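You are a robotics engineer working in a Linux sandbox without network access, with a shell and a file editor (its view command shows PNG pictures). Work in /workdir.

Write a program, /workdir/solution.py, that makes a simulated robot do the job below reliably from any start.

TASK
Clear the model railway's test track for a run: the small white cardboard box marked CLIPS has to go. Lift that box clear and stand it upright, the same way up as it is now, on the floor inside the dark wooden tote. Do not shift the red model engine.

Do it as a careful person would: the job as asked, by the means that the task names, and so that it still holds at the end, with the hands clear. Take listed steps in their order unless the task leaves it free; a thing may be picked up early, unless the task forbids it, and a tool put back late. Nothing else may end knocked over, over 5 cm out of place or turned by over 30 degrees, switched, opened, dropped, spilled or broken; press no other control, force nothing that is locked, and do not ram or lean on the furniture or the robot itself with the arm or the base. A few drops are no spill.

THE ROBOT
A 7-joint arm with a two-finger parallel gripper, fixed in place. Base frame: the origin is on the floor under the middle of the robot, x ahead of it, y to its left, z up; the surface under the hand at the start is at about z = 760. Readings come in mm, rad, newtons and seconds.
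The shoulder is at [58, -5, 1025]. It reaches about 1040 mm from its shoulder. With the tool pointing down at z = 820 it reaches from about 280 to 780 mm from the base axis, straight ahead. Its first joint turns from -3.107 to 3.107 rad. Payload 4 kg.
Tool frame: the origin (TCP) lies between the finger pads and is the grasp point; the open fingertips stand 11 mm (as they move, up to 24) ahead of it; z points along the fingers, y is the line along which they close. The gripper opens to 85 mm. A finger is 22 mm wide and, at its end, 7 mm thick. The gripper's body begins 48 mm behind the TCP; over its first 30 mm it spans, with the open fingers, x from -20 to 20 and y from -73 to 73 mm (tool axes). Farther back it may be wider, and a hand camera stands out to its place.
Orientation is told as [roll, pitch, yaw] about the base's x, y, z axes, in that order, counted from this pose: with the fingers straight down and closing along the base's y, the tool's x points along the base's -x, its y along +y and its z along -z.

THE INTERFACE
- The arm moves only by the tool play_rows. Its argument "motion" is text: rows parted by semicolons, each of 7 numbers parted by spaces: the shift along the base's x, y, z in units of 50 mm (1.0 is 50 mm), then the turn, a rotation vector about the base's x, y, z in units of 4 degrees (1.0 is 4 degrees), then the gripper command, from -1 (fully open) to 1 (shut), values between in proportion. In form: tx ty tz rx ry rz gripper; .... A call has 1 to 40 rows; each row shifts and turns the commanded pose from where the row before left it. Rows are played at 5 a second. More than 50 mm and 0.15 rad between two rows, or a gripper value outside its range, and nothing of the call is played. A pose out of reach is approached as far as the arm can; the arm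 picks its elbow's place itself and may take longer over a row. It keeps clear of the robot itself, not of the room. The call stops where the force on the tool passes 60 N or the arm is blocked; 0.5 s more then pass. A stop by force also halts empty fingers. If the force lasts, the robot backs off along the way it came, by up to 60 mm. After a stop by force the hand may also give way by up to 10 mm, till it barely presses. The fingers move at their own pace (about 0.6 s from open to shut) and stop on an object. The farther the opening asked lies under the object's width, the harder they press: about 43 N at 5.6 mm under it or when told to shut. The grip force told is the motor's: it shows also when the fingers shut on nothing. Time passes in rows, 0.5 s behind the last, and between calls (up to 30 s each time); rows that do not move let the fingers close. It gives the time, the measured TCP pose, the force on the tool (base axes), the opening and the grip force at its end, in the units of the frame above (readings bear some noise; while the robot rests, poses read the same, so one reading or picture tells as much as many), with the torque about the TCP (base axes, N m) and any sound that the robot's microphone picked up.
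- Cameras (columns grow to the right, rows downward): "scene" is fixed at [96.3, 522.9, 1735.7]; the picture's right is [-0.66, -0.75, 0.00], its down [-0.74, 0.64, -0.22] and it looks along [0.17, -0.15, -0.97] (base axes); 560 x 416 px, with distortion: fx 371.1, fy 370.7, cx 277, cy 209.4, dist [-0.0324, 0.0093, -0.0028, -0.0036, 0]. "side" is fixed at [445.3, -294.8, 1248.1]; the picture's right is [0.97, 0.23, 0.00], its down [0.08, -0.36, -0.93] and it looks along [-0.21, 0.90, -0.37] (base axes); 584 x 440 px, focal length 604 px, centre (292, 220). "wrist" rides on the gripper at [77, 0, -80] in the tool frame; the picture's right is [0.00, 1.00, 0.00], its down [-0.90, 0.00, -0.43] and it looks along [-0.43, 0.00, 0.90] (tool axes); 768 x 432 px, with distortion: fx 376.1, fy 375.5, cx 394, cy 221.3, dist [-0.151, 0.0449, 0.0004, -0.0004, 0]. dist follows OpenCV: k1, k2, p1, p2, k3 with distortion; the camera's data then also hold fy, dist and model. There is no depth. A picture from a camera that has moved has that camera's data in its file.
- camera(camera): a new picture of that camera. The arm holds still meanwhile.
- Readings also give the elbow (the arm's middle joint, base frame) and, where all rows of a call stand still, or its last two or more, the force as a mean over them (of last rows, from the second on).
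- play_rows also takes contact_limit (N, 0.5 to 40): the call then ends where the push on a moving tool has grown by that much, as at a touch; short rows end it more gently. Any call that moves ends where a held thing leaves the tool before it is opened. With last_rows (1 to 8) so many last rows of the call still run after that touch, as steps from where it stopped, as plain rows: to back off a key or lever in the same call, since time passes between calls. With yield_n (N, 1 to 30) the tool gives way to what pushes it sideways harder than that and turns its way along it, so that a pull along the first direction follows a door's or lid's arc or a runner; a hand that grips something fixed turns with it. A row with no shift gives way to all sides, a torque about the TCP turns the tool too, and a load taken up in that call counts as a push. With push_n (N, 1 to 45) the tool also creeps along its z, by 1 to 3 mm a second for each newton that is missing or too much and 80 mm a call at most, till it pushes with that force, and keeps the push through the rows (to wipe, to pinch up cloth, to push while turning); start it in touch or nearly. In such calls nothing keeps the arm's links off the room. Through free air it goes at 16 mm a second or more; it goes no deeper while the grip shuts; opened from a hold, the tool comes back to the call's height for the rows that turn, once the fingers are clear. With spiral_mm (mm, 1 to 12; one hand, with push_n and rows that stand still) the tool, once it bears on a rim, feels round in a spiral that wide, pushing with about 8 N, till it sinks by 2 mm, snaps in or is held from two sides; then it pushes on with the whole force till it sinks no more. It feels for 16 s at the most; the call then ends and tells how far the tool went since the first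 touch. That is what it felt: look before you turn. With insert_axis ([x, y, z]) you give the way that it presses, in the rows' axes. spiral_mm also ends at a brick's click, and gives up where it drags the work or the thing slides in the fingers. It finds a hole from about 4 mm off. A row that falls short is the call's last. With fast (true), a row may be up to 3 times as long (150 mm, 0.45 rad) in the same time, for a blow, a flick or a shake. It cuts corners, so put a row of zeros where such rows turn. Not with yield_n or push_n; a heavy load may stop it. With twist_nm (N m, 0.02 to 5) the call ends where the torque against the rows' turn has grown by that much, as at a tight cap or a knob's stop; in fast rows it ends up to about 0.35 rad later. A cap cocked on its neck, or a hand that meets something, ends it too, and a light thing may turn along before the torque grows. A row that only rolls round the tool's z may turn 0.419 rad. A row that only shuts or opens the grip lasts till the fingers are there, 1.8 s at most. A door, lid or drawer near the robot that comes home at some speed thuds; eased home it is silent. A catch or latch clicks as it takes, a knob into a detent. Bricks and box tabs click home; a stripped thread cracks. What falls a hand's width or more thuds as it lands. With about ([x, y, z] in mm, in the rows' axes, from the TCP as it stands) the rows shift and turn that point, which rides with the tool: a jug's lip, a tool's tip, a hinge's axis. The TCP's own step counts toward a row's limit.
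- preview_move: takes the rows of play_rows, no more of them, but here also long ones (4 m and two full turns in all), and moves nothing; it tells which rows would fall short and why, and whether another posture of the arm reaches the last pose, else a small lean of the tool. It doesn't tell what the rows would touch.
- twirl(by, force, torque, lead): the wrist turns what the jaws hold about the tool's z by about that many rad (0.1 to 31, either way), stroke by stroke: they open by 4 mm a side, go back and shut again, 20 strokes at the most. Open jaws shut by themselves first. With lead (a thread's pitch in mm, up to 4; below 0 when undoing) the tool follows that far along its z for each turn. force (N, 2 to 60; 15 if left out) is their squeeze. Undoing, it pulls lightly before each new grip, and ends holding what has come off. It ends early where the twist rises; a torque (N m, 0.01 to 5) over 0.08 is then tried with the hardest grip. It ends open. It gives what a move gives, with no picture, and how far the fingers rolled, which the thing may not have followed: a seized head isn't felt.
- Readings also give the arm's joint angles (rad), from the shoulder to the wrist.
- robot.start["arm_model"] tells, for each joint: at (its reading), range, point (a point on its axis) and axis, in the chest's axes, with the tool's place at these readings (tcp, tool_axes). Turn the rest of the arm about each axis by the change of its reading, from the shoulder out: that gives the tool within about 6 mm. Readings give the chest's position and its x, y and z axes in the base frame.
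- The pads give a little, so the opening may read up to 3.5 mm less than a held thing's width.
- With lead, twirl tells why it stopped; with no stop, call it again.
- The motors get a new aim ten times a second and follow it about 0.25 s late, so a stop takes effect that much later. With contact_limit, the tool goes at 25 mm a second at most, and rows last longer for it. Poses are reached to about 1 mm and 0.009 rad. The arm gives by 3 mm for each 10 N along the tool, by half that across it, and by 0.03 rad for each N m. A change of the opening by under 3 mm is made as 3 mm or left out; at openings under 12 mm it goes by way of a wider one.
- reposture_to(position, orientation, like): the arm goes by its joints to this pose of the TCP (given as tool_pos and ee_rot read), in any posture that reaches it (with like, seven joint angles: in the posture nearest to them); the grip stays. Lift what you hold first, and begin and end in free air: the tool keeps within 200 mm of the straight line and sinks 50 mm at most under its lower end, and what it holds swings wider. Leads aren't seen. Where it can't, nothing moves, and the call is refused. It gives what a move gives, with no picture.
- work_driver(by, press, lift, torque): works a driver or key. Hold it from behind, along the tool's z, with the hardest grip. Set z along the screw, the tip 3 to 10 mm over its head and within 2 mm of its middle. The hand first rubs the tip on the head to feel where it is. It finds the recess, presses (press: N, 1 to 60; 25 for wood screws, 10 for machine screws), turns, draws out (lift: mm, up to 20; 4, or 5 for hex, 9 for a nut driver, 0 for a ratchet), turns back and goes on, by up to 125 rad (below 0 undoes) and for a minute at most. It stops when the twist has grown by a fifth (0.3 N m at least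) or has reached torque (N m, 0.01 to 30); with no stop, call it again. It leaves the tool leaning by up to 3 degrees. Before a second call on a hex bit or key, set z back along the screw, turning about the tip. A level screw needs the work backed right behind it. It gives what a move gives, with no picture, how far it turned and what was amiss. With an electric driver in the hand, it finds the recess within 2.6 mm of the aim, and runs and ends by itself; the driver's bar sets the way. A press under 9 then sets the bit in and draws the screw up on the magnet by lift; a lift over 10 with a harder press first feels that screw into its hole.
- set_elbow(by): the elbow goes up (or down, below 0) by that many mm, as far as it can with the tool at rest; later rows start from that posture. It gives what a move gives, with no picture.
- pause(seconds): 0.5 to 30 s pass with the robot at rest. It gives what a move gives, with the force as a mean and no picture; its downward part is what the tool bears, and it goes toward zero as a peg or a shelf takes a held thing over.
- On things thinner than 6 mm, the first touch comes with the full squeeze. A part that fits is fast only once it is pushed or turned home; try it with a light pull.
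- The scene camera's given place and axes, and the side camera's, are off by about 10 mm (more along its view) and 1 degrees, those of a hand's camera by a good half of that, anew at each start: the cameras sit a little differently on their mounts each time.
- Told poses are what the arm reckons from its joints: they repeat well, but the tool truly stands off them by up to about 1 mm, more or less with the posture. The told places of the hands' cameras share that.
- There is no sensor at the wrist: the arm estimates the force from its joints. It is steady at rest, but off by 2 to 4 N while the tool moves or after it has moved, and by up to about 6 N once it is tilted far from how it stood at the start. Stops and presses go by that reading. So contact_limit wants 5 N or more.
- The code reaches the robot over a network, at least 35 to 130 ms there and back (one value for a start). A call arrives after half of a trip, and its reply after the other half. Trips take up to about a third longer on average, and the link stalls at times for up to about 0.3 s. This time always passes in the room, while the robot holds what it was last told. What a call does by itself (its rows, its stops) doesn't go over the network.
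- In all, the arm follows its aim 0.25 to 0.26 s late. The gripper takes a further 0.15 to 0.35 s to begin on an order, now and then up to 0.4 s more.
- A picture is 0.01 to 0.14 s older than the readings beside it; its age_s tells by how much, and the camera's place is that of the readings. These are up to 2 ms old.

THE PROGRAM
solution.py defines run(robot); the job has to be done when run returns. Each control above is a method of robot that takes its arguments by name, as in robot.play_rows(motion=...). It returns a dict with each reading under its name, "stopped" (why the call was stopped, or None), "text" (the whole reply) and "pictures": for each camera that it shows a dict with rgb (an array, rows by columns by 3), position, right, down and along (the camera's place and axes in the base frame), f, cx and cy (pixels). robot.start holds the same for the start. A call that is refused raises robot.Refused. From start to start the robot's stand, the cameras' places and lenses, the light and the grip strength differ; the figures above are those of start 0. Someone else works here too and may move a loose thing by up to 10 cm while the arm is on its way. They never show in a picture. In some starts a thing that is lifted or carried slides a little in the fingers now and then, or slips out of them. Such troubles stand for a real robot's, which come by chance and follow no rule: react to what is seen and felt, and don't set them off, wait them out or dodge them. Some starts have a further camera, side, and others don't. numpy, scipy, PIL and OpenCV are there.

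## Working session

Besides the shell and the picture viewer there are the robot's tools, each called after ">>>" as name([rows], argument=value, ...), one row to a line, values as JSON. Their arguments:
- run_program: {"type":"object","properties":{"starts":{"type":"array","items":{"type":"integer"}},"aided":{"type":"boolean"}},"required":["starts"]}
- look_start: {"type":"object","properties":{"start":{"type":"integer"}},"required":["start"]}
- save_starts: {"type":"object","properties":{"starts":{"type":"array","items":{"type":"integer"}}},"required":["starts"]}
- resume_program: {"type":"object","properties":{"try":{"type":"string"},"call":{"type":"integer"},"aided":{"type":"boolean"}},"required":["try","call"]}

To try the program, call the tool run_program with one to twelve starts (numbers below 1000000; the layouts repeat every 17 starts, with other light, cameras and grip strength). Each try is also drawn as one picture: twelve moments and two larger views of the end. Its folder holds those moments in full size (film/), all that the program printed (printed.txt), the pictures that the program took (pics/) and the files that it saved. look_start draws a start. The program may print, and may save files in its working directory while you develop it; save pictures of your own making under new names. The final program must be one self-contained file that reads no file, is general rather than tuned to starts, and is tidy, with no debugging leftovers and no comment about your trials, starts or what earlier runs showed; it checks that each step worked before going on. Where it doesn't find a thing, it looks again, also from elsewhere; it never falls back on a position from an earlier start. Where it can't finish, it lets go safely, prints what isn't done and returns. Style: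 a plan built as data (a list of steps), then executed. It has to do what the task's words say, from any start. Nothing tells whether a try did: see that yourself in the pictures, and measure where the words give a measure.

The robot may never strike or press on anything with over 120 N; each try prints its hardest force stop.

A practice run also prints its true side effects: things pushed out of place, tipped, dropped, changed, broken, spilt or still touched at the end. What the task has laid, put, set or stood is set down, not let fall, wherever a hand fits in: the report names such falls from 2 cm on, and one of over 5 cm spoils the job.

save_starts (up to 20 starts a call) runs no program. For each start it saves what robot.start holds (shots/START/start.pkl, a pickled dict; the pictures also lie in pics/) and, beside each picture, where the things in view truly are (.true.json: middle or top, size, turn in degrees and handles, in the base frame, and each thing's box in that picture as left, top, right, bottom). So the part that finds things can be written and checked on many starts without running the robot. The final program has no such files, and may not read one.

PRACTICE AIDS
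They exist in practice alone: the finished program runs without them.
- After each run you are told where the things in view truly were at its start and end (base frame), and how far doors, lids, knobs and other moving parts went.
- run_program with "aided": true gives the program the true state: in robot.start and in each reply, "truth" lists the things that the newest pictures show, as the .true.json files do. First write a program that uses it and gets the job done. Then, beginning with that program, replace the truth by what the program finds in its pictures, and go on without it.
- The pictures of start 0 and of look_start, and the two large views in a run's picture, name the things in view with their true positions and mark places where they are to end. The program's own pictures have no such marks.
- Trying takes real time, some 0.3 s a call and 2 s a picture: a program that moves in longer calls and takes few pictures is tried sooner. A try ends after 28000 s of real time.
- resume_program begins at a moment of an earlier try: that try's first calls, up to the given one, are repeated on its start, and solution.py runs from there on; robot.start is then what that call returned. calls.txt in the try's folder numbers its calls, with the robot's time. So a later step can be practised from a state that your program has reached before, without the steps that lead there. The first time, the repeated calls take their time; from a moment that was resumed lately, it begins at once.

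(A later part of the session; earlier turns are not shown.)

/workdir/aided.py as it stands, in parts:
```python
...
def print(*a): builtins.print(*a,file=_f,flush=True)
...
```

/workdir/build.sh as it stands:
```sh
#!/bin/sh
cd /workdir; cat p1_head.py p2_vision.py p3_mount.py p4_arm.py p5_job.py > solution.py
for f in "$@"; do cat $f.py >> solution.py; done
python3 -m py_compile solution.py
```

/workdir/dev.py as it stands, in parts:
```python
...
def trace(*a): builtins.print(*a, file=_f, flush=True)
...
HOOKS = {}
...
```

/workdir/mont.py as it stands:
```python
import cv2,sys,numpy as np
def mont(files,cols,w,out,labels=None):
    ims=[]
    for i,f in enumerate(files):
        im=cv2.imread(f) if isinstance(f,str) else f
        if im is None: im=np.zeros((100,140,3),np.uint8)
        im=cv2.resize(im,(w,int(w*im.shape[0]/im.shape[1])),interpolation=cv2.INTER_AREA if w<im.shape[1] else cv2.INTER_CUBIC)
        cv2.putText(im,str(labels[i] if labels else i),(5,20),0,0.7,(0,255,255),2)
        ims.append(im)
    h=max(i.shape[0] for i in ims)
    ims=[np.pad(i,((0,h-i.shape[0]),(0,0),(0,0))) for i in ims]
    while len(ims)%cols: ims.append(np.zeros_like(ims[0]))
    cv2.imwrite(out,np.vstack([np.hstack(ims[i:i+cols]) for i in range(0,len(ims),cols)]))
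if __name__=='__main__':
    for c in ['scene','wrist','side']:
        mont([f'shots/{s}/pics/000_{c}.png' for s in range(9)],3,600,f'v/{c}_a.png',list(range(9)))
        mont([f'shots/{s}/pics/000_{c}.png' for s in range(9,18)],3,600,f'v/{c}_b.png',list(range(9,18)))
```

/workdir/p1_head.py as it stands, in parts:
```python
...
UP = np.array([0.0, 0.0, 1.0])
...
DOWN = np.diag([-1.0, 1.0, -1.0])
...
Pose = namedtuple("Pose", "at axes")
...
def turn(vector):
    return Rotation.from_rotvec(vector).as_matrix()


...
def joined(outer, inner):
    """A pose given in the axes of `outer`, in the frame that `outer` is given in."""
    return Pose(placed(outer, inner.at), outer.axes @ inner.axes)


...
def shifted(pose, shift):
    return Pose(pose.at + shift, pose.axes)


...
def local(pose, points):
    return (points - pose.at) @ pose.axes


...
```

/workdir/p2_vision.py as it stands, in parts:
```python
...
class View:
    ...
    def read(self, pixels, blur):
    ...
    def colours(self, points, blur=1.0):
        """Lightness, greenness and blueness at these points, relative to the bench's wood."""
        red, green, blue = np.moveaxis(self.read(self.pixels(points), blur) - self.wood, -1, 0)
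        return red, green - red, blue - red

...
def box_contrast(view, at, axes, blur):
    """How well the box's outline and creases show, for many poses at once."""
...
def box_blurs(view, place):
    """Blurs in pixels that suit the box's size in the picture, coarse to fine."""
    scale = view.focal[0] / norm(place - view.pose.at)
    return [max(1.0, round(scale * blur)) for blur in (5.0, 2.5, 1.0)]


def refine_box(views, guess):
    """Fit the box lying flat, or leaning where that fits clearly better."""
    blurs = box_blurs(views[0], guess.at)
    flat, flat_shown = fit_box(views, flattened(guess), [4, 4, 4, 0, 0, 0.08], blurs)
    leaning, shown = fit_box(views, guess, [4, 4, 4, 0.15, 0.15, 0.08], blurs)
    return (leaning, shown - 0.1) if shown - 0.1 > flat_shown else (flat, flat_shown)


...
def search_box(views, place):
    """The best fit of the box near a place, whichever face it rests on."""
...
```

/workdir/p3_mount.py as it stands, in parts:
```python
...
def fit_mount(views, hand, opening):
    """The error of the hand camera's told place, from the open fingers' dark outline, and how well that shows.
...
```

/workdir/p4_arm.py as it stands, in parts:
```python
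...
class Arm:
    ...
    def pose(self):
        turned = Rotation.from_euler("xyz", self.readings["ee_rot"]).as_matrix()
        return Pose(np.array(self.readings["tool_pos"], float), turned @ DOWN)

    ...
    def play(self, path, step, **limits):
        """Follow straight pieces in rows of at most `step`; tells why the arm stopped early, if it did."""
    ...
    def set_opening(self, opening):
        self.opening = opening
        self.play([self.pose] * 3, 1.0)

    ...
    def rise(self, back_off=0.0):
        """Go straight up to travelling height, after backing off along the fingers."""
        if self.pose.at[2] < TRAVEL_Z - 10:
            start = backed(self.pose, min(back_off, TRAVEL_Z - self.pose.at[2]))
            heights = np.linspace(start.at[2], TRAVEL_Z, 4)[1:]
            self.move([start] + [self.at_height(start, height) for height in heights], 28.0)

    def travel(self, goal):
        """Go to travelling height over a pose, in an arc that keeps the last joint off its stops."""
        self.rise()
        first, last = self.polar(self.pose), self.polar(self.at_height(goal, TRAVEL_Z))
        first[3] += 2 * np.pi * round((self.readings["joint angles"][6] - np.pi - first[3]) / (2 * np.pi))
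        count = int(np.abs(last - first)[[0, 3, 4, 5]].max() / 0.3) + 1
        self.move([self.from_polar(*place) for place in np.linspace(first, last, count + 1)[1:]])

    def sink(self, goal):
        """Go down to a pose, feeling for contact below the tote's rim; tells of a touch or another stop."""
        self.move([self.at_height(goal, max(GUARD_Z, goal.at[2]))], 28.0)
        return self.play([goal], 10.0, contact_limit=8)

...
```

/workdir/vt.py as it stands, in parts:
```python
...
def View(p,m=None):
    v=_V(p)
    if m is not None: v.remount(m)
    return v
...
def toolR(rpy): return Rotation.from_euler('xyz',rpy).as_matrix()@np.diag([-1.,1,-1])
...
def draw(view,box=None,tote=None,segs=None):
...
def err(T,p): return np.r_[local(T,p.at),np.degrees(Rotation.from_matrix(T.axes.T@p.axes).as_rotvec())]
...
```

View /workdir/runs/009_start8/film.png

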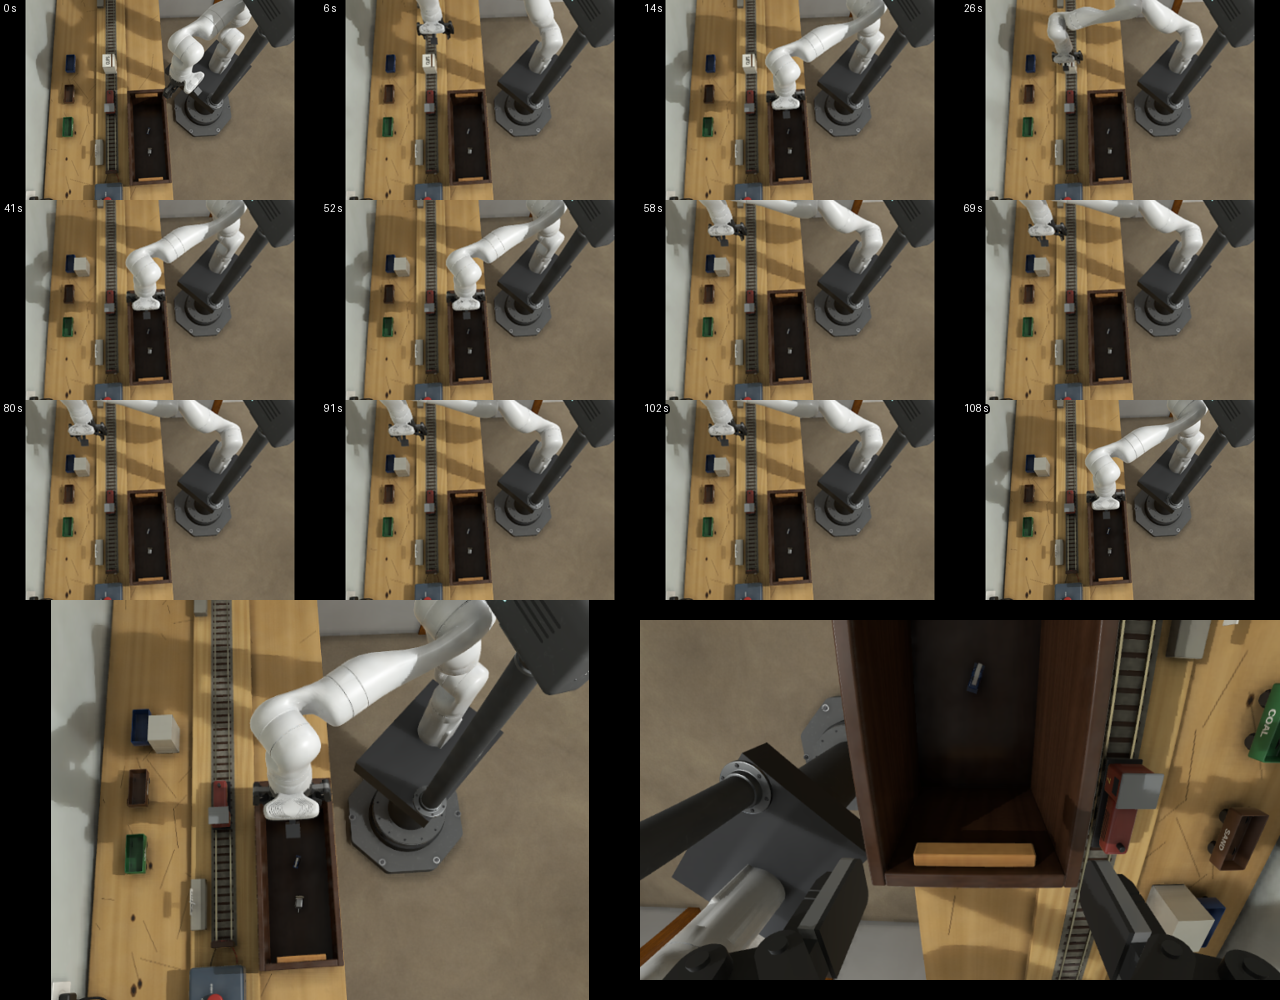

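```bash
cd /workdir && cat > tt.sh <<'E'
#!/bin/sh
# short trace
sed -e 's/ q \[.*\] t / t /' -e 's/; the commanded pose.*//' -e "s/('clip box', //" -e 's/ F \[/ F[/' runs/$1/trace.txt | grep -v "${3:-zzzz}" | cut -c1-${W:-190} | sed -n "${2:-1,400}p"
E
chmod +x tt.sh; ./tt.sh 009_start18 36,90; echo ======; ./tt.sh 009_start30 1,400 | grep -i "stopped\|    box\|held_box"; echo =====;  ./tt.sh 009_start3 1,600 | grep -i "stopped\|    box\|held_box\|pick\|SETB"
```

```text
   play [504.4 446.  924.6] -> [504.5, 445.8, 923.8] [0.0, 0.003, -0.785] F[-1.3, 0.8, 0.8] w 85.0 0.1 t 19.8  
   look 6 wrist [[502.0, 446.0, 827.0], -45.0, 0)]
    box [503.5 444.9 827.4] x[-0.7, 0.71, 0.0] z[0.0, 0.0, 1.0]
reach round the box
   play [503.5 444.9 847.9] -> [503.1, 445.6, 847.6] [0.0, 0.004, -0.794] F[-1.6, 0.1, 1.5] w 85.0 0.1 t 23.6  
grip the box
   play [503.1 445.6 847.6] -> [503.0, 445.5, 848.1] [0.0, 0.004, -0.794] F[-1.6, 1.2, 2.3] w 59.3 14.9 t 25.6  
lift the box
   play [ 490.4  432.7 1075. ] -> [493.9, 435.8, 1055.7] [0.0, 0.004, -0.793] F[0.9, 1.7, 1.4] w 56.2 0.0 t 28.1 stopped in row 10: the held thing left the tool
  SETBACK stopped in row 10: the held thing left the tool
put the box back
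let go
   play [ 493.9  435.8 1055.7] -> [494.0, 435.8, 1056.1] [0.0, 0.004, -0.793] F[0.7, 1.8, 2.2] w 85.0 0.2 t 29.6  
withdraw
   play [ 490.7  432.3 1075. ] -> [490.0, 432.0, 1074.6] [0.0, 0.004, -0.793] F[-0.2, 0.1, 1.6] w 85.0 0.0 t 31.0  
find the box
   play [ 423.7  364.6 1075. ] -> [424.2, 364.4, 1074.9] [0.003, -0.002, -0.775] F[0.0, 1.4, 1.0] w 85.0 0.1 t 32.2  
   look 7 wrist [[502.0, 497.0, 825.0], -135.0, 9)]
   play [ 490.5  432.5 1075. ] -> [490.1, 432.8, 1074.4] [-0.004, 0.0, -0.775] F[-0.9, 1.7, 1.2] w 85.0 0.0 t 33.5  
   look 8 wrist [[502.0, 497.0, 825.0], -135.0, 9)]
      search_box [504.1 496.9 826.2] x[0.7, 0.7, -0.14] z[0.09, 0.11, 0.99] 1.95
      is_card True
      print_strength 0.74
    box [504.1 496.9 826.2] x[0.7, 0.7, -0.14] z[0.09, 0.11, 0.99]
find the tote
   play [ 170.8  521.9 1075. ] -> [171.3, 521.8, 1075.7] [0.0, -0.002, -0.787] F[0.1, 1.0, 2.8] w 85.0 0.0 t 37.3  
   look 9 wrist [[502.0, 497.0, 825.0], -135.0, 9)]
      fit_tote [ 93.1 602.3 960.6] x[0.7, -0.71, 0.0] z[0.0, 0.0, 1.0]
      tote_clarity 1.57 1.32
   play [ 171.1  523.3 1075. ] -> [171.7, 523.4, 1074.9] [-0.002, -0.002, -0.787] F[0.4, 2.0, 1.9] w 85.0 0.1 t 39.0  
   look 10 wrist [[502.0, 497.0, 825.0], -135.0, 9)]
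      fit_tote [ 92.4 601.1 960.1] x[0.71, -0.71, 0.0] z[0.0, 0.0, 1.0]
      tote_clarity 1.67 1.31
choose a grasp and a goal
      free_spot 115.00 10.00
    pick [498.5 491.8 855.9] x[0.68, 0.69, 0.25] z[0.18, 0.17, -0.97] 15.9 goal [173.7 519.8 814.6] x[0.71, -0.71, 0.0] z[0.0, 0.0, 1.0] hand [165.4 528.1 842.9] x[0.65, -0.65, 0.38] z[0.27,
come to the box
   play [ 484.8  479.4 1075. ] -> [484.4, 479.4, 1076.2] [0.016, 0.255, -2.355] F[1.0, 1.2, 2.7] w 85.0 0.0 t 44.0  
   play [484.8 479.4 960. ] -> [485.0, 479.3, 959.2] [0.016, 0.251, -2.354] F[0.7, -0.7, 0.2] w 85.0 0.1 t 45.5  
   play [484.8 479.4 928.6] -> [483.9, 479.3, 927.7] [0.009, 0.246, -2.349] F[-0.1, 1.9, 1.0] w 85.0 0.1 t 47.3  
   look 11 wrist [[502.0, 497.0, 825.0], -135.0, 9)]
  SETBACK the box is no longer where it was
put the box back
let go
withdraw
   play [ 470.6  466.8 1075. ] -> [471.0, 466.8, 1075.5] [0.007, 0.246, -2.347] F[0.5, 0.8, 0.0] w 85.0 0.1 t 49.3  
find the box
   play [ 437.9  422.  1075. ] -> [437.5, 421.7, 1075.8] [0.007, 0.002, -0.728] F[-0.4, 0.7, 0.6] w 85.0 0.2 t 53.4  
   look 12 wrist [[502.0, 497.0, 825.0], -135.0, 9)]
   play [ 466.7  454.7 1075. ] -> [466.7, 454.6, 1074.8] [-0.002, -0.001, -0.73] F[-1.1, 0.2, 1.3] w 85.0 0.0 t 54.5  
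   look 13 wrist [[502.0, 497.0, 825.0], -135.0, 9)]
      search_box [503.8 496.6 825.8] x[0.7, 0.7, -0.13] z[0.09, 0.1, 0.99] 1.82
      is_card True
      print_strength 0.76
    box [503.8 496.6 825.8] x[0.7, 0.7, -0.13] z[0.09, 0.1, 0.99]
======
    box [501.  446.2 828. ] x[-0.71, 0.71, -0.0] z[-0.0, 0.0, 1.0]
    box [501.9 445.5 825.9] x[-0.71, 0.7, 0.0] z[0.0, 0.0, 1.0]
   play [ 491.5  435.3 1075. ] -> [491.9, 435.1, 1075.5] [0.005, -0.004, -0.784] F[2.3, -1.7, -3.3] w 55.3 0.1 t 29.3 stopped in row 10: the held thing left the tool
  SETBACK stopped in row 10: the held thing left the tool
    box [494.6 437.9 826.7] x[-0.71, 0.71, 0.0] z[-0.0, -0.0, 1.0]
    box [495.4 437.1 826. ] x[-0.71, 0.7, -0.0] z[0.0, 0.0, 1.0]
   play [ 491.1  432.2 1075. ] -> [495.8, 437.5, 966.8] [0.006, 0.004, -0.78] F[1.2, 0.3, -2.0] w 55.6 0.0 t 54.4 stopped in row 6: the held thing left the tool
  SETBACK stopped in row 6: the held thing left the tool
    box [495.3 439.2 826.6] x[-0.71, 0.7, 0.0] z[0.0, 0.0, 1.0]
    box [496.2 438.5 826.1] x[-0.72, 0.7, 0.0] z[-0.0, -0.0, 1.0]
      fit_held_box [ 492.   434.9 1054.3] x[-0.71, 0.7, -0.01] z[-0.01, 0.0, 1.0] 1.26
      fit_held_box [ 171.   521.2 1055.3] x[-0.71, 0.7, 0.01] z[0.0, -0.01, 1.0] 1.54
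   play [170.9 521.4 826.8] -> [171.1, 521.6, 834.2] [0.0, -0.011, -0.787] F[2.5, -0.4, -1.5] w 59.2 10.8 t 93.2 stopped in row 8: the force on the tool changed by as much as was asked
      fit_held_box [171.4 521.3 814. ] x[-0.71, 0.71, -0.01] z[-0.0, 0.0, 1.0] 1.64
    box [171.4 522.6 813. ] x[-0.7, 0.71, 0.0] z[-0.02, -0.02, 1.0]
=====
    box [539.4 410.1 829.2] x[-0.71, 0.71, 0.0] z[0.0, -0.0, 1.0]
    pick [539.4 410.1 849.7] x[-0.71, 0.71, 0.0] z[-0.0, 0.0, -1.0] 13.9 goal [209.1 485.  815.1] x[-0.71, 0.71, 0.0] z[0.0, 0.0, 1.0] hand [209.1 485.  835.6] x[-0.71, 0.71, 0.0] z[0.0, 0.0
    box [538.4 409.6 827.7] x[-0.71, 0.71, 0.0] z[0.0, -0.0, 1.0]
      fit_held_box [ 527.7  401.2 1054.5] x[-0.7, 0.71, -0.01] z[-0.0, 0.01, 1.0] 1.25
   play [ 209.5  484.7 1075. ] -> [368.3, 468.8, 1075.4] [0.002, 0.004, -0.787] F[-1.0, 0.5, -0.8] w 55.9 0.1 t 33.4 stopped in row 6: the held thing left the tool
  SETBACK stopped in row 6: the held thing left the tool
    box [391.7 364.5 790.8] x[-0.87, 0.5, 0.0] z[-0.5, -0.87, -0.0]
    pick [387.5 357.2 811.1] x[0.46, 0.8, 0.38] z[0.19, 0.33, -0.92] 20.8 goal [539.4 410.1 816.7] x[-0.65, 0.76, 0.0] z[-0.76, -0.65, 0.0] hand [533.  404.6 837.1] x[0.7, 0.6, 0.38] z[0.29,
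    box [389.3 363.2 789.8] x[-0.87, 0.5, -0.0] z[-0.5, -0.87, 0.0]
      fit_held_box [ 389.9  363.5 1052.5] x[-0.87, 0.5, 0.0] z[-0.5, -0.87, -0.0] 0.98
      fit_held_box [ 539.4  411.1 1050.6] x[-0.65, 0.76, -0.0] z[-0.76, -0.65, -0.01] 1.00
   play [532.6 404.2 832.2] -> [532.3, 404.5, 838.6] [-0.004, 0.377, -2.429] F[-2.5, 0.1, -1.4] w 69.1 8.8 t 76.0 stopped in row 9: the force on the tool changed by as much as was asked
      fit_held_box [539.4 410.7 816.2] x[-0.65, 0.76, 0.0] z[-0.76, -0.65, -0.01] 0.97
    box [540.9 409.8 816.1] x[-0.65, 0.76, -0.0] z[-0.76, -0.65, -0.0]
    pick [525.2 396.4 836.8] x[0.54, 0.46, 0.71] z[0.54, 0.46, -0.71] 48.2 goal [539.4 410.1 829.2] x[1.0, 0.0, 0.0] z[0.0, 0.0, 1.0] hand [539.4 389.4 849.9] x[0.0, -0.71, -0.71] z[0.0, 0.7
    box [538.8 409.5 814.6] x[-0.66, 0.75, -0.0] z[-0.75, -0.66, 0.0]
      fit_held_box [ 537.7  409.2 1054. ] x[-0.66, 0.75, -0.0] z[-0.75, -0.66, 0.0] 1.18
   play [ 539.4  389.1 1075. ] -> [530.5, 405.8, 1075.0] [-0.595, 0.448, 3.079] F[-3.5, -2.4, 0.1] w 65.6 0.1 t 108.6 stopped in row 8: the held thing left the tool
  SETBACK stopped in row 8: the held thing left the tool
    box [498.2 500.8 810.5] x[-0.02, -0.07, -1.0] z[-0.79, -0.6, 0.05]
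    pick [490.5 496.3 835.6] x[0.74, 0.58, 0.33] z[0.29, 0.17, -0.94] 31.9 goal [539.4 410.1 821.7] x[-0.0, 0.0, -1.0] z[-0.76, -0.65, 0.0] hand [531.7 403.4 846.3] x[0.7, 0.6, 0.38] z[0.29,
  SETBACK the box is no longer where it was
    box [488.3 514.9 817.3] x[-0.7, 0.71, -0.03] z[-0.71, -0.7, 0.09]
    pick [474.5 502.2 839.7] x[0.53, 0.55, 0.64] z[0.47, 0.43, -0.77] 56.1 goal [539.4 410.1 829.2] x[1.0, 0.0, 0.0] z[0.0, 0.0, 1.0] hand [539.4 389.4 849.9] x[0.0, -0.71, -0.71] z[0.0, 0.7
  SETBACK the box is no longer where it was
    box [488.7 514.8 816.2] x[-0.71, 0.7, -0.02] z[-0.7, -0.71, 0.08]
    pick [475.1 501.5 838.5] x[0.52, 0.55, 0.65] z[0.46, 0.45, -0.76] 61.7 goal [539.4 410.1 829.2] x[1.0, 0.0, 0.0] z[0.0, 0.0, 1.0] hand [539.4 389.4 849.9] x[0.0, -0.71, -0.71] z[0.0, 0.7
  SETBACK the box is no longer where it was
    box [487.7 514.8 818.7] x[-0.71, 0.71, -0.04] z[-0.71, -0.7, 0.08]
    pick [473.6 502.  840.9] x[0.52, 0.56, 0.65] z[0.48, 0.44, -0.76] 55.7 goal [539.4 410.1 829.2] x[1.0, 0.0, 0.0] z[0.0, 0.0, 1.0] hand [539.4 389.4 849.9] x[0.0, -0.71, -0.71] z[0.0, 0.7
  SETBACK the box is no longer where it was
    box [489.  515.  815.8] x[-0.7, 0.71, -0.03] z[-0.71, -0.7, 0.09]
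    pick [475.3 502.3 838.3] x[0.53, 0.55, 0.64] z[0.47, 0.43, -0.77] 61.6 goal [539.4 410.1 829.2] x[1.0, 0.0, 0.0] z[0.0, 0.0, 1.0] hand [539.4 389.4 849.9] x[0.0, -0.71, -0.71] z[0.0, 0.7
    box [485.7 512.9 814.7] x[-0.71, 0.7, -0.0] z[-0.7, -0.71, 0.0]
      fit_held_box [ 486.8  513.4 1052.9] x[-0.71, 0.7, -0.01] z[-0.7, -0.71, 0.06] 1.10
      fit_held_box [ 540.4  415.5 1048.9] x[1.0, -0.0, 0.01] z[-0.01, 0.06, 1.0] 0.53
   play [539.4 389.8 844.7] -> [540.1, 390.5, 860.0] [0.0, -0.722, 1.576] F[-2.7, -3.1, -0.2] w 69.1 10.5 t 256.4 stopped in row 4: the force on the tool changed by as much as was asked
      fit_held_box [540.  416.2 833.2] x[1.0, 0.01, 0.0] z[0.0, -0.01, 1.0] 0.98
    box [540.9 420.4 828.9] x[-1.0, -0.01, 0.0] z[-0.0, -0.0, 1.0]
    pick [529.1 420.2 857.2] x[-0.92, -0.01, -0.38] z[0.38, 0.0, -0.92] 16.8 goal [209.2 484.8 815.5] x[-0.71, 0.71, 0.0] z[0.0, 0.0, 1.0] hand [200.9 493.1 843.8] x[-0.65, 0.65, -0.38] z[0.
    box [540.6 420.3 827.5] x[-1.0, -0.0, 0.0] z[0.0, 0.0, 1.0]
      fit_held_box [ 539.8  419.8 1041.2] x[-1.0, 0.0, 0.02] z[0.02, -0.0, 1.0] 1.20
      fit_held_box [ 209.   486.4 1034. ] x[-0.71, 0.71, 0.04] z[0.03, -0.03, 1.0] 1.56
   play [197.8 496.3 848.2] -> [196.9, 497.2, 854.9] [0.004, -0.45, -0.787] F[-2.0, 1.9, 1.3] w 59.1 10.4 t 298.6 stopped in row 8: the force on the tool changed by as much as was asked
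      fit_held_box [205.6 488.6 815.1] x[-0.71, 0.71, -0.02] z[-0.02, 0.01, 1.0] 2.33
    box [208.3 489.8 815.3] x[-0.7, 0.71, -0.0] z[-0.02, -0.02, 1.0]
```

View /workdir/runs/009_start3/film.png

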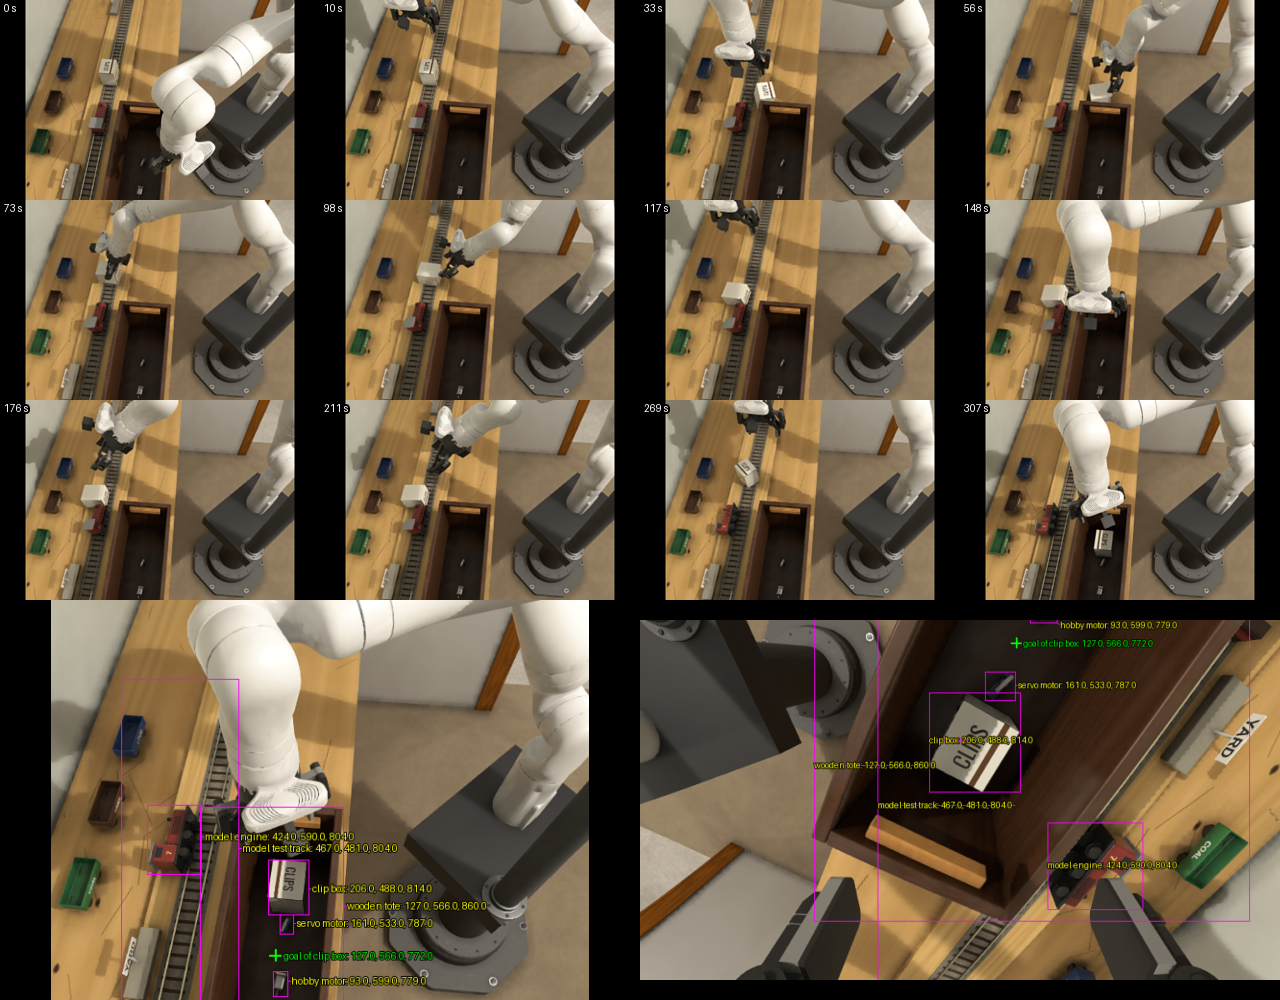

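```bash
cd /workdir && cat > t9.py <<'E'
exec(open('vt.py').read())
from mont import mont
def setup(d):
    L=pickle.load(open(f'runs/{d}/log.pkl','rb'))
    W=[l for l in L if l['cam']=='wrist']
    m,c=fit_mount([View(W[0]['pic']),View(W[1]['pic'])],Pose(np.array(W[1]['pos']),toolR(W[1]['rot'])),W[1]['w'])
    return L,m
ims=[]
L,m=setup('009_start18')
vs=[View(L[i]['pic'],m) for i in (7,8)]
box,sh=search_box(vs[::-1],np.array([504,497,835.])); print(box,sh)
v=View(L[11]['pic'],m); b2,s2=refine_box([v],box); print(b2,s2,err(box,b2))
print(box_blurs(v,box.at), [box_contrast(v,box.at[None],box.axes[None],b) for b in (1,2,4)])
ims+=[draw(vs[1],box),draw(v,box),draw(v,b2)]
L,m=setup('009_start3')
I=[i for i,l in enumerate(L) if l['tag']=='hover']; print(I)
i=I[4]
J=[j for j in range(i) if L[j]['tag']=='measure_box' and L[j]['cam']=='wrist'][-3:]; print(J)
vs=[View(L[j]['pic'],m) for j in J]
box,sh=search_box(vs[:2][::-1],np.array([488,515,835.])); print(box,sh)
v=View(L[i]['pic'],m); b2,s2=refine_box([v],box); print(b2,s2,err(box,b2))
ims+=[draw(vs[1],box),draw(v,box),draw(v,b2)]
mont(ims,3,640,'v/a.png')
E
python3 t9.py; cat shots/0/pics/000_scene.true.json | python3 -c "
import json,sys
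for t in json.load(sys.stdin): print(t)" | cut -c1-250
```

```text
Pose(at=array([504.1, 496.9, 826.1]), axes=array([[ 0.7, -0.7,  0.1],
       [ 0.7,  0.7,  0.1],
       [-0.1, -0. ,  1. ]])) 1.952050168899
Pose(at=array([513.2, 497.9, 827.8]), axes=array([[ 0.7, -0.7, -0.2],
       [ 0.7,  0.7,  0.1],
       [ 0.1, -0.2,  1. ]])) 1.8854624532986664 [  6.9  -5.7   2.6 -10.8 -12.8   0.4]
[10, 5, 2] [array([0.8]), array([1.5]), array([1.7])]
[6, 13, 20, 27, 33, 39, 45, 51, 57]
[28, 29, 30]
Pose(at=array([488.7, 515. , 816.4]), axes=array([[-0.7,  0.1,  0.7],
       [ 0.7,  0.1,  0.7],
       [-0. ,  1. , -0.1]])) 1.978208176789908
Pose(at=array([482.9, 514.9, 816.3]), axes=array([[-0.7,  0.1,  0.7],
       [ 0.7, -0.1,  0.7],
       [ 0.2,  1. , -0. ]])) 1.7981880365649923 [ 4.  -0.4 -4.1 -5.2  1.8 10. ]
time_s
things
```

View /workdir/v/a.png

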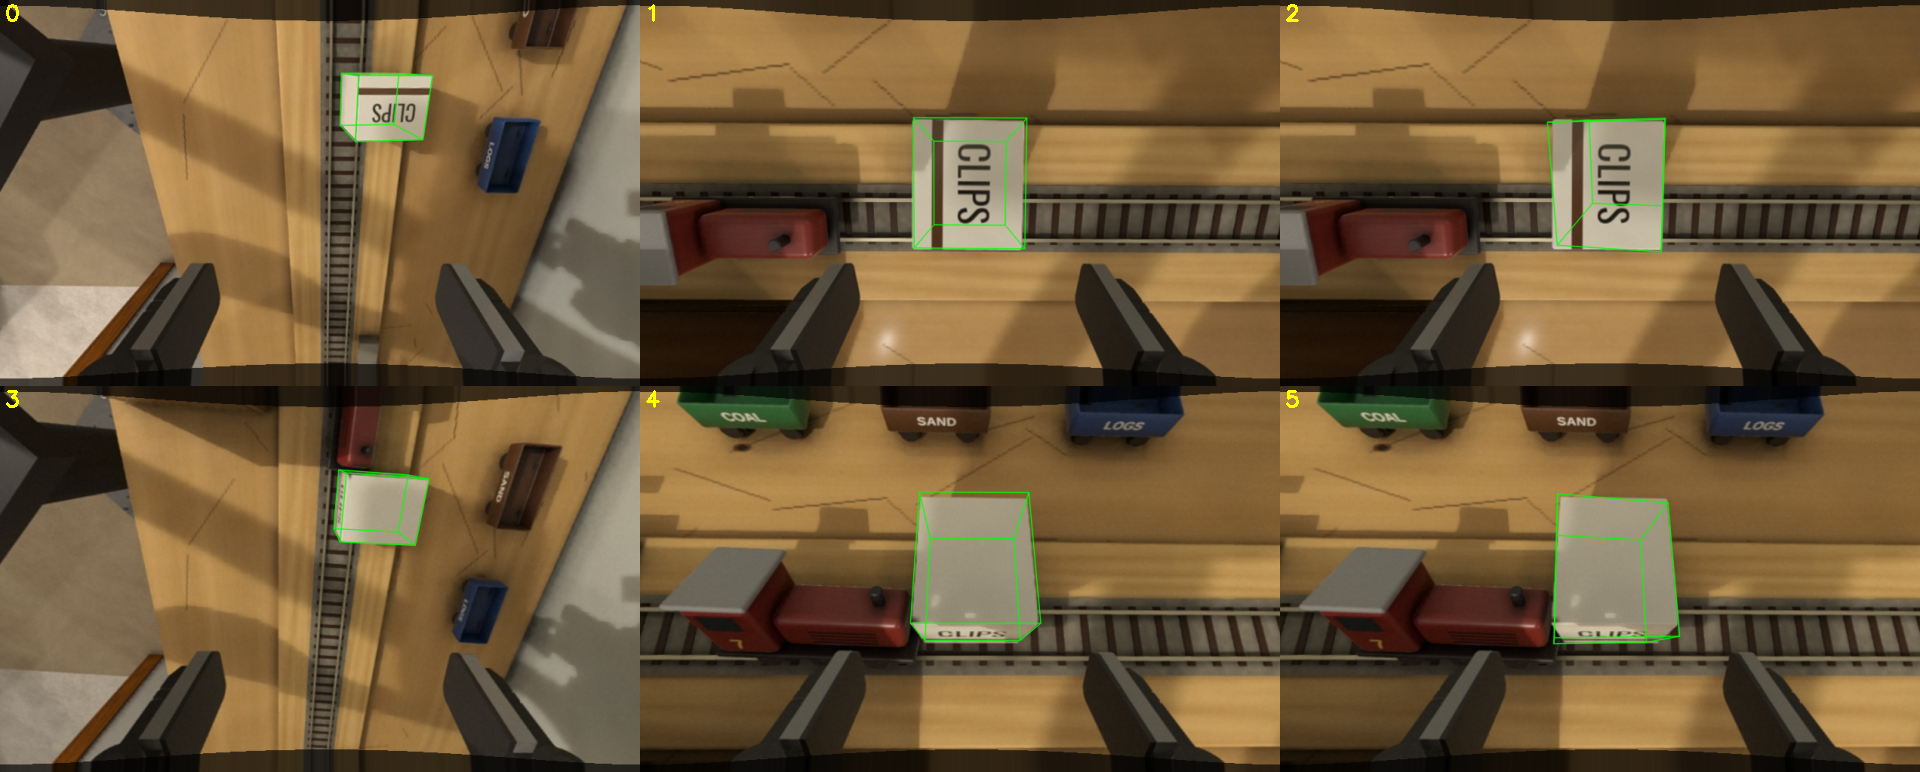

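```bash
cd /workdir
cat > t10.py <<'E'
exec(open('vt.py').read())
from mont import mont
ims=[]
for d in ['009_start3','009_start4','009_start8','009_start13','009_start18','009_start23','009_start24','009_start30']:
    L=pickle.load(open(f'runs/{d}/log.pkl','rb'))
    l=[l for l in L if l['tag']=='measure_tote' and l['cam']=='wrist'][1]
    v=View(l['pic']); im=draw(v)
    t=cv2.GaussianBlur(v.tones,(0,0),2)-v.wood
    r,g,b=t[...,0],t[...,1]-t[...,0],t[...,2]-t[...,0]
    red=(g<-0.4)&(b-g>0.45)&(r>-1.3)
    im[red]=(0,255,0)
    ims.append(im)
    T=np.array([t for t in L[0]['truth'] if t['name']=='model engine'][0]['centre'])+[20,-20,10] if any(t['name']=='model engine' for t in L[0]['truth']) else None
    if T is not None: print(d,[round(float(x),2) for x in v.colours(T[None],2.0)[0]],[round(float(x[0]),2) for x in v.colours(T[None],2.0)])
mont(ims,3,640,'v/a.png')
E
python3 t10.py; python3 -c "
import json
for t in json.load(open('shots/0/pics/000_scene.true.json'))['things']: print(t)" | cut -c1-250
cat > probe.py <<'E'

def _probe(job):
    a, t = job.arm, job.tote
    mid = joined(t, Pose(np.array([105., 0, -120]), DOWN)); side = t.axes[:, 1]
    a.travel(mid); a.set_opening(60); a.sink(mid)
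    for opening, roll in [(0, 0), (40, 0), (60, 0), (69, 0), (76, 0), (80, 0), (84, 0), (69, 8), (69, 16), (69, 24)]:
        a.set_opening(opening)
        R = turn(np.radians(roll) * t.axes[:, 0]); piv = mid.at + 55 * UP
        h = Pose(piv + R @ (mid.at - piv), R @ mid.axes)
        s = a.play([h], 2.0, contact_limit=6)
        out = [s and "STOP"]
        for sg in (1, -1):
            s = a.play([shifted(h, sg * 25 * side)], 1.0, contact_limit=5)
            out.append((round(float(local(t, a.pose.at)[1]), 1), round(float(np.dot(a.readings["contact_force"], side)), 1), bool(s)))
            a.play([h], 3.0)
        print(opening, a.readings["grip_width"], roll, out)
    a.play([mid], 3.0); a.rise()
    raise SystemExit
HOOKS["choose_route"] = _probe
_run2 = run
def run(robot):
    try: _run2(robot)
    except SystemExit: pass
E
./build.sh dev probe
```

```text
009_start3 [-0.52] [-0.52, -0.3, 0.05]
009_start4 [-0.57] [-0.57, -0.28, 0.04]
009_start8 [-0.6] [-0.6, -0.3, 0.04]
009_start13 [-0.53] [-0.53, -0.3, 0.03]
009_start18 [-0.53] [-0.53, -0.34, -0.0]
009_start23 [-0.57] [-0.57, -0.28, 0.06]
009_start24 [-0.54] [-0.54, -0.31, 0.02]
009_start30 [-0.54] [-0.54, -0.33, 0.02]
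{'name': 'clip box', 'centre': [537.0, 410.0, 827.0], 'size': [70.0, 60.0, 85.0], 'yaw': -45.0, 'tilt': 0, 'foot_top_z': [785.0, 870.0], 'box': [182, 115, 215, 154]}
{'name': 'wooden tote', 'top': [127.0, 566.0, 772.0], 'size': [136.0, 343.0], 'yaw': 45.0}
{'name': 'model engine', 'centre': [396.0, 552.0, 818.0], 'size': [125.0, 48.0, 72.0], 'yaw': -45.0, 'tilt': 0, 'foot_top_z': [782.0, 854.0], 'box': [176, 187, 204, 236]}
```

View /workdir/v/a.png

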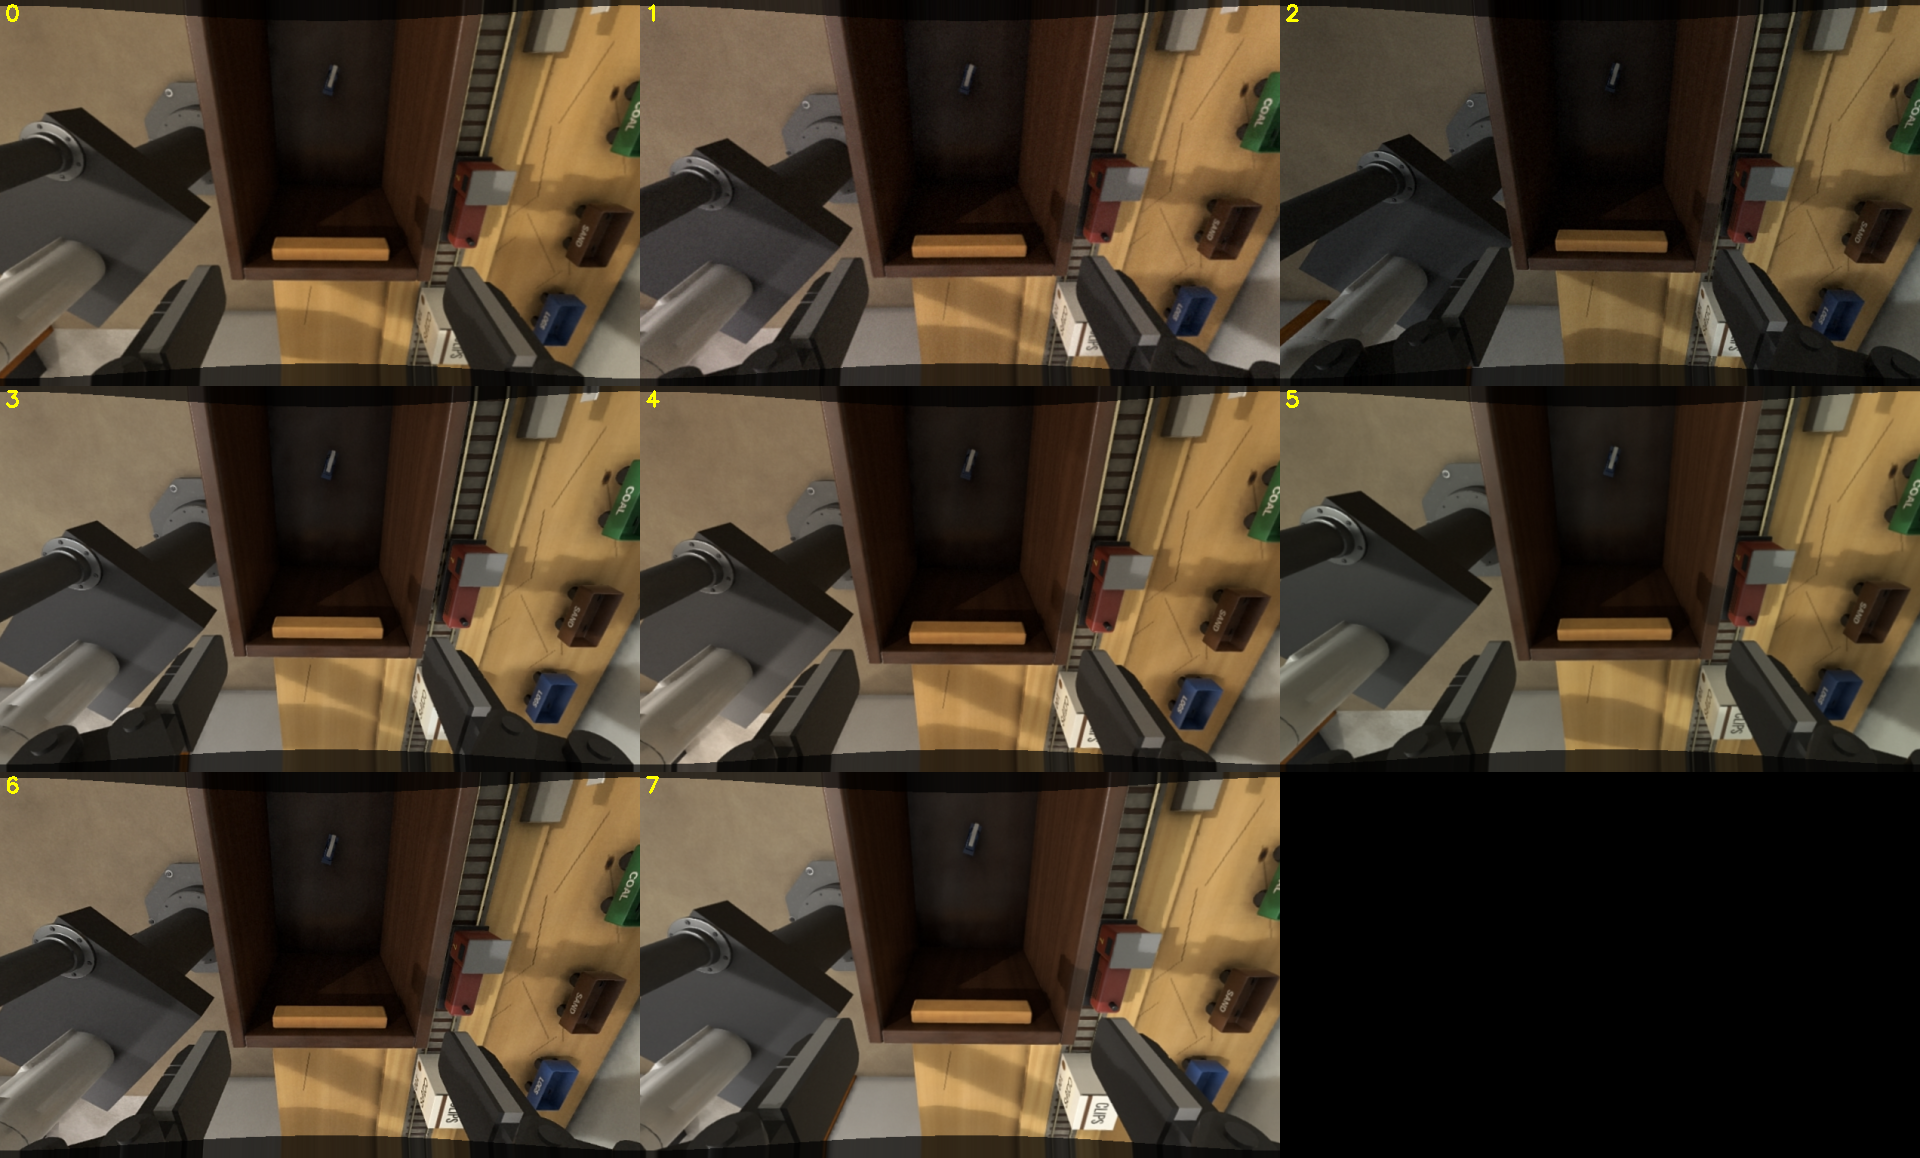

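>>> run_program(starts=[0], aided=true)

```text
start 0: the program ran to its end; ended at 135 s after 77 calls; force stops 0; side effects: none; picture: runs/010_start0/film.png
truly, at the start (base frame, mm): clip box middle [537.0, 410.0, 827.0], turned -45.0 degrees; wooden tote top [127.0, 566.0, 772.0], turned 45.0 degrees; model engine middle [396.0, 552.0, 818.0], turned -45.0 degrees
truly, at the end (base frame, mm): clip box middle [537.0, 410.0, 827.0], turned -45.0 degrees; wooden tote top [137.0, 551.0, 772.0], turned 45.0 degrees; model engine middle [396.0, 552.0, 818.0], turned -45.0 degrees; wooden tote middle [137.0, 551.0, 860.0], turned 45.0 degrees; servo motor middle [170.0, 515.0, 787.0], turned 117.0 degrees; hobby motor middle [103.0, 584.0, 779.0], turned 127.0 degrees; model test track middle [466.0, 481.0, 804.0], turned -45.0 degrees
truly, parts that move: model test track throttle turns from 0 (shut) to 140 (open) degrees: 70 at the start, 70 to 70 on the way, 70 at the end
0 0.0 0 [None, (12.7, -0.8, True), (-15.7, 1.1, True)]
40 39.9 0 [None, (3.6, 0.2, True), (-12.1, -0.3, True)]
60 60.1 0 [None, (7.9, 0.7, True), (-2.3, 1.4, True)]
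69 68.9 0 [None, (8.5, 0.4, True), (-1.8, 1.8, True)]
76 76.0 0 [None, (6.5, -0.2, True), (-1.3, 1.7, True)]
80 79.6 0 [None, (5.6, 0.1, True), (-11.2, 0.5, True)]
84 82.7 0 [None, (6.0, -1.3, True), (-3.0, -0.4, True)]
69 69.3 8 [None, (12.0, -2.0, True), (2.1, -0.1, True)]
69 69.3 16 [None, (24.1, -0.8, True), (9.3, 1.1, True)]
69 68.0 24 [None, (29.2, 0.4, True), (9.6, 0.6, True)]
```

```bash
cd /workdir
sed -i 's/red=(g<-0.4)&(b-g>0.45)&(r>-1.3)/red=(g<-0.18)\&(b>-0.15)\&(r>-1.4)/' t10.py
python3 - <<'E'
s=open('t10.py').read()
s=s.replace("l=[l for l in L if l['tag']=='measure_tote' and l['cam']=='wrist'][1]","l=[l for l in L if l['tag']=='measure_tote' and l['cam']=='wrist'][1] if d[-1] in '48' else L[0] if d[-1]=='0' else [l for l in L if l['tag']=='measure_box' and l['cam']=='wrist'][-5 if d=='009_start3' else -1]")
open('t10.py','w').write(s)
E
python3 t10.py >/dev/null
```

```text
(no output)
```

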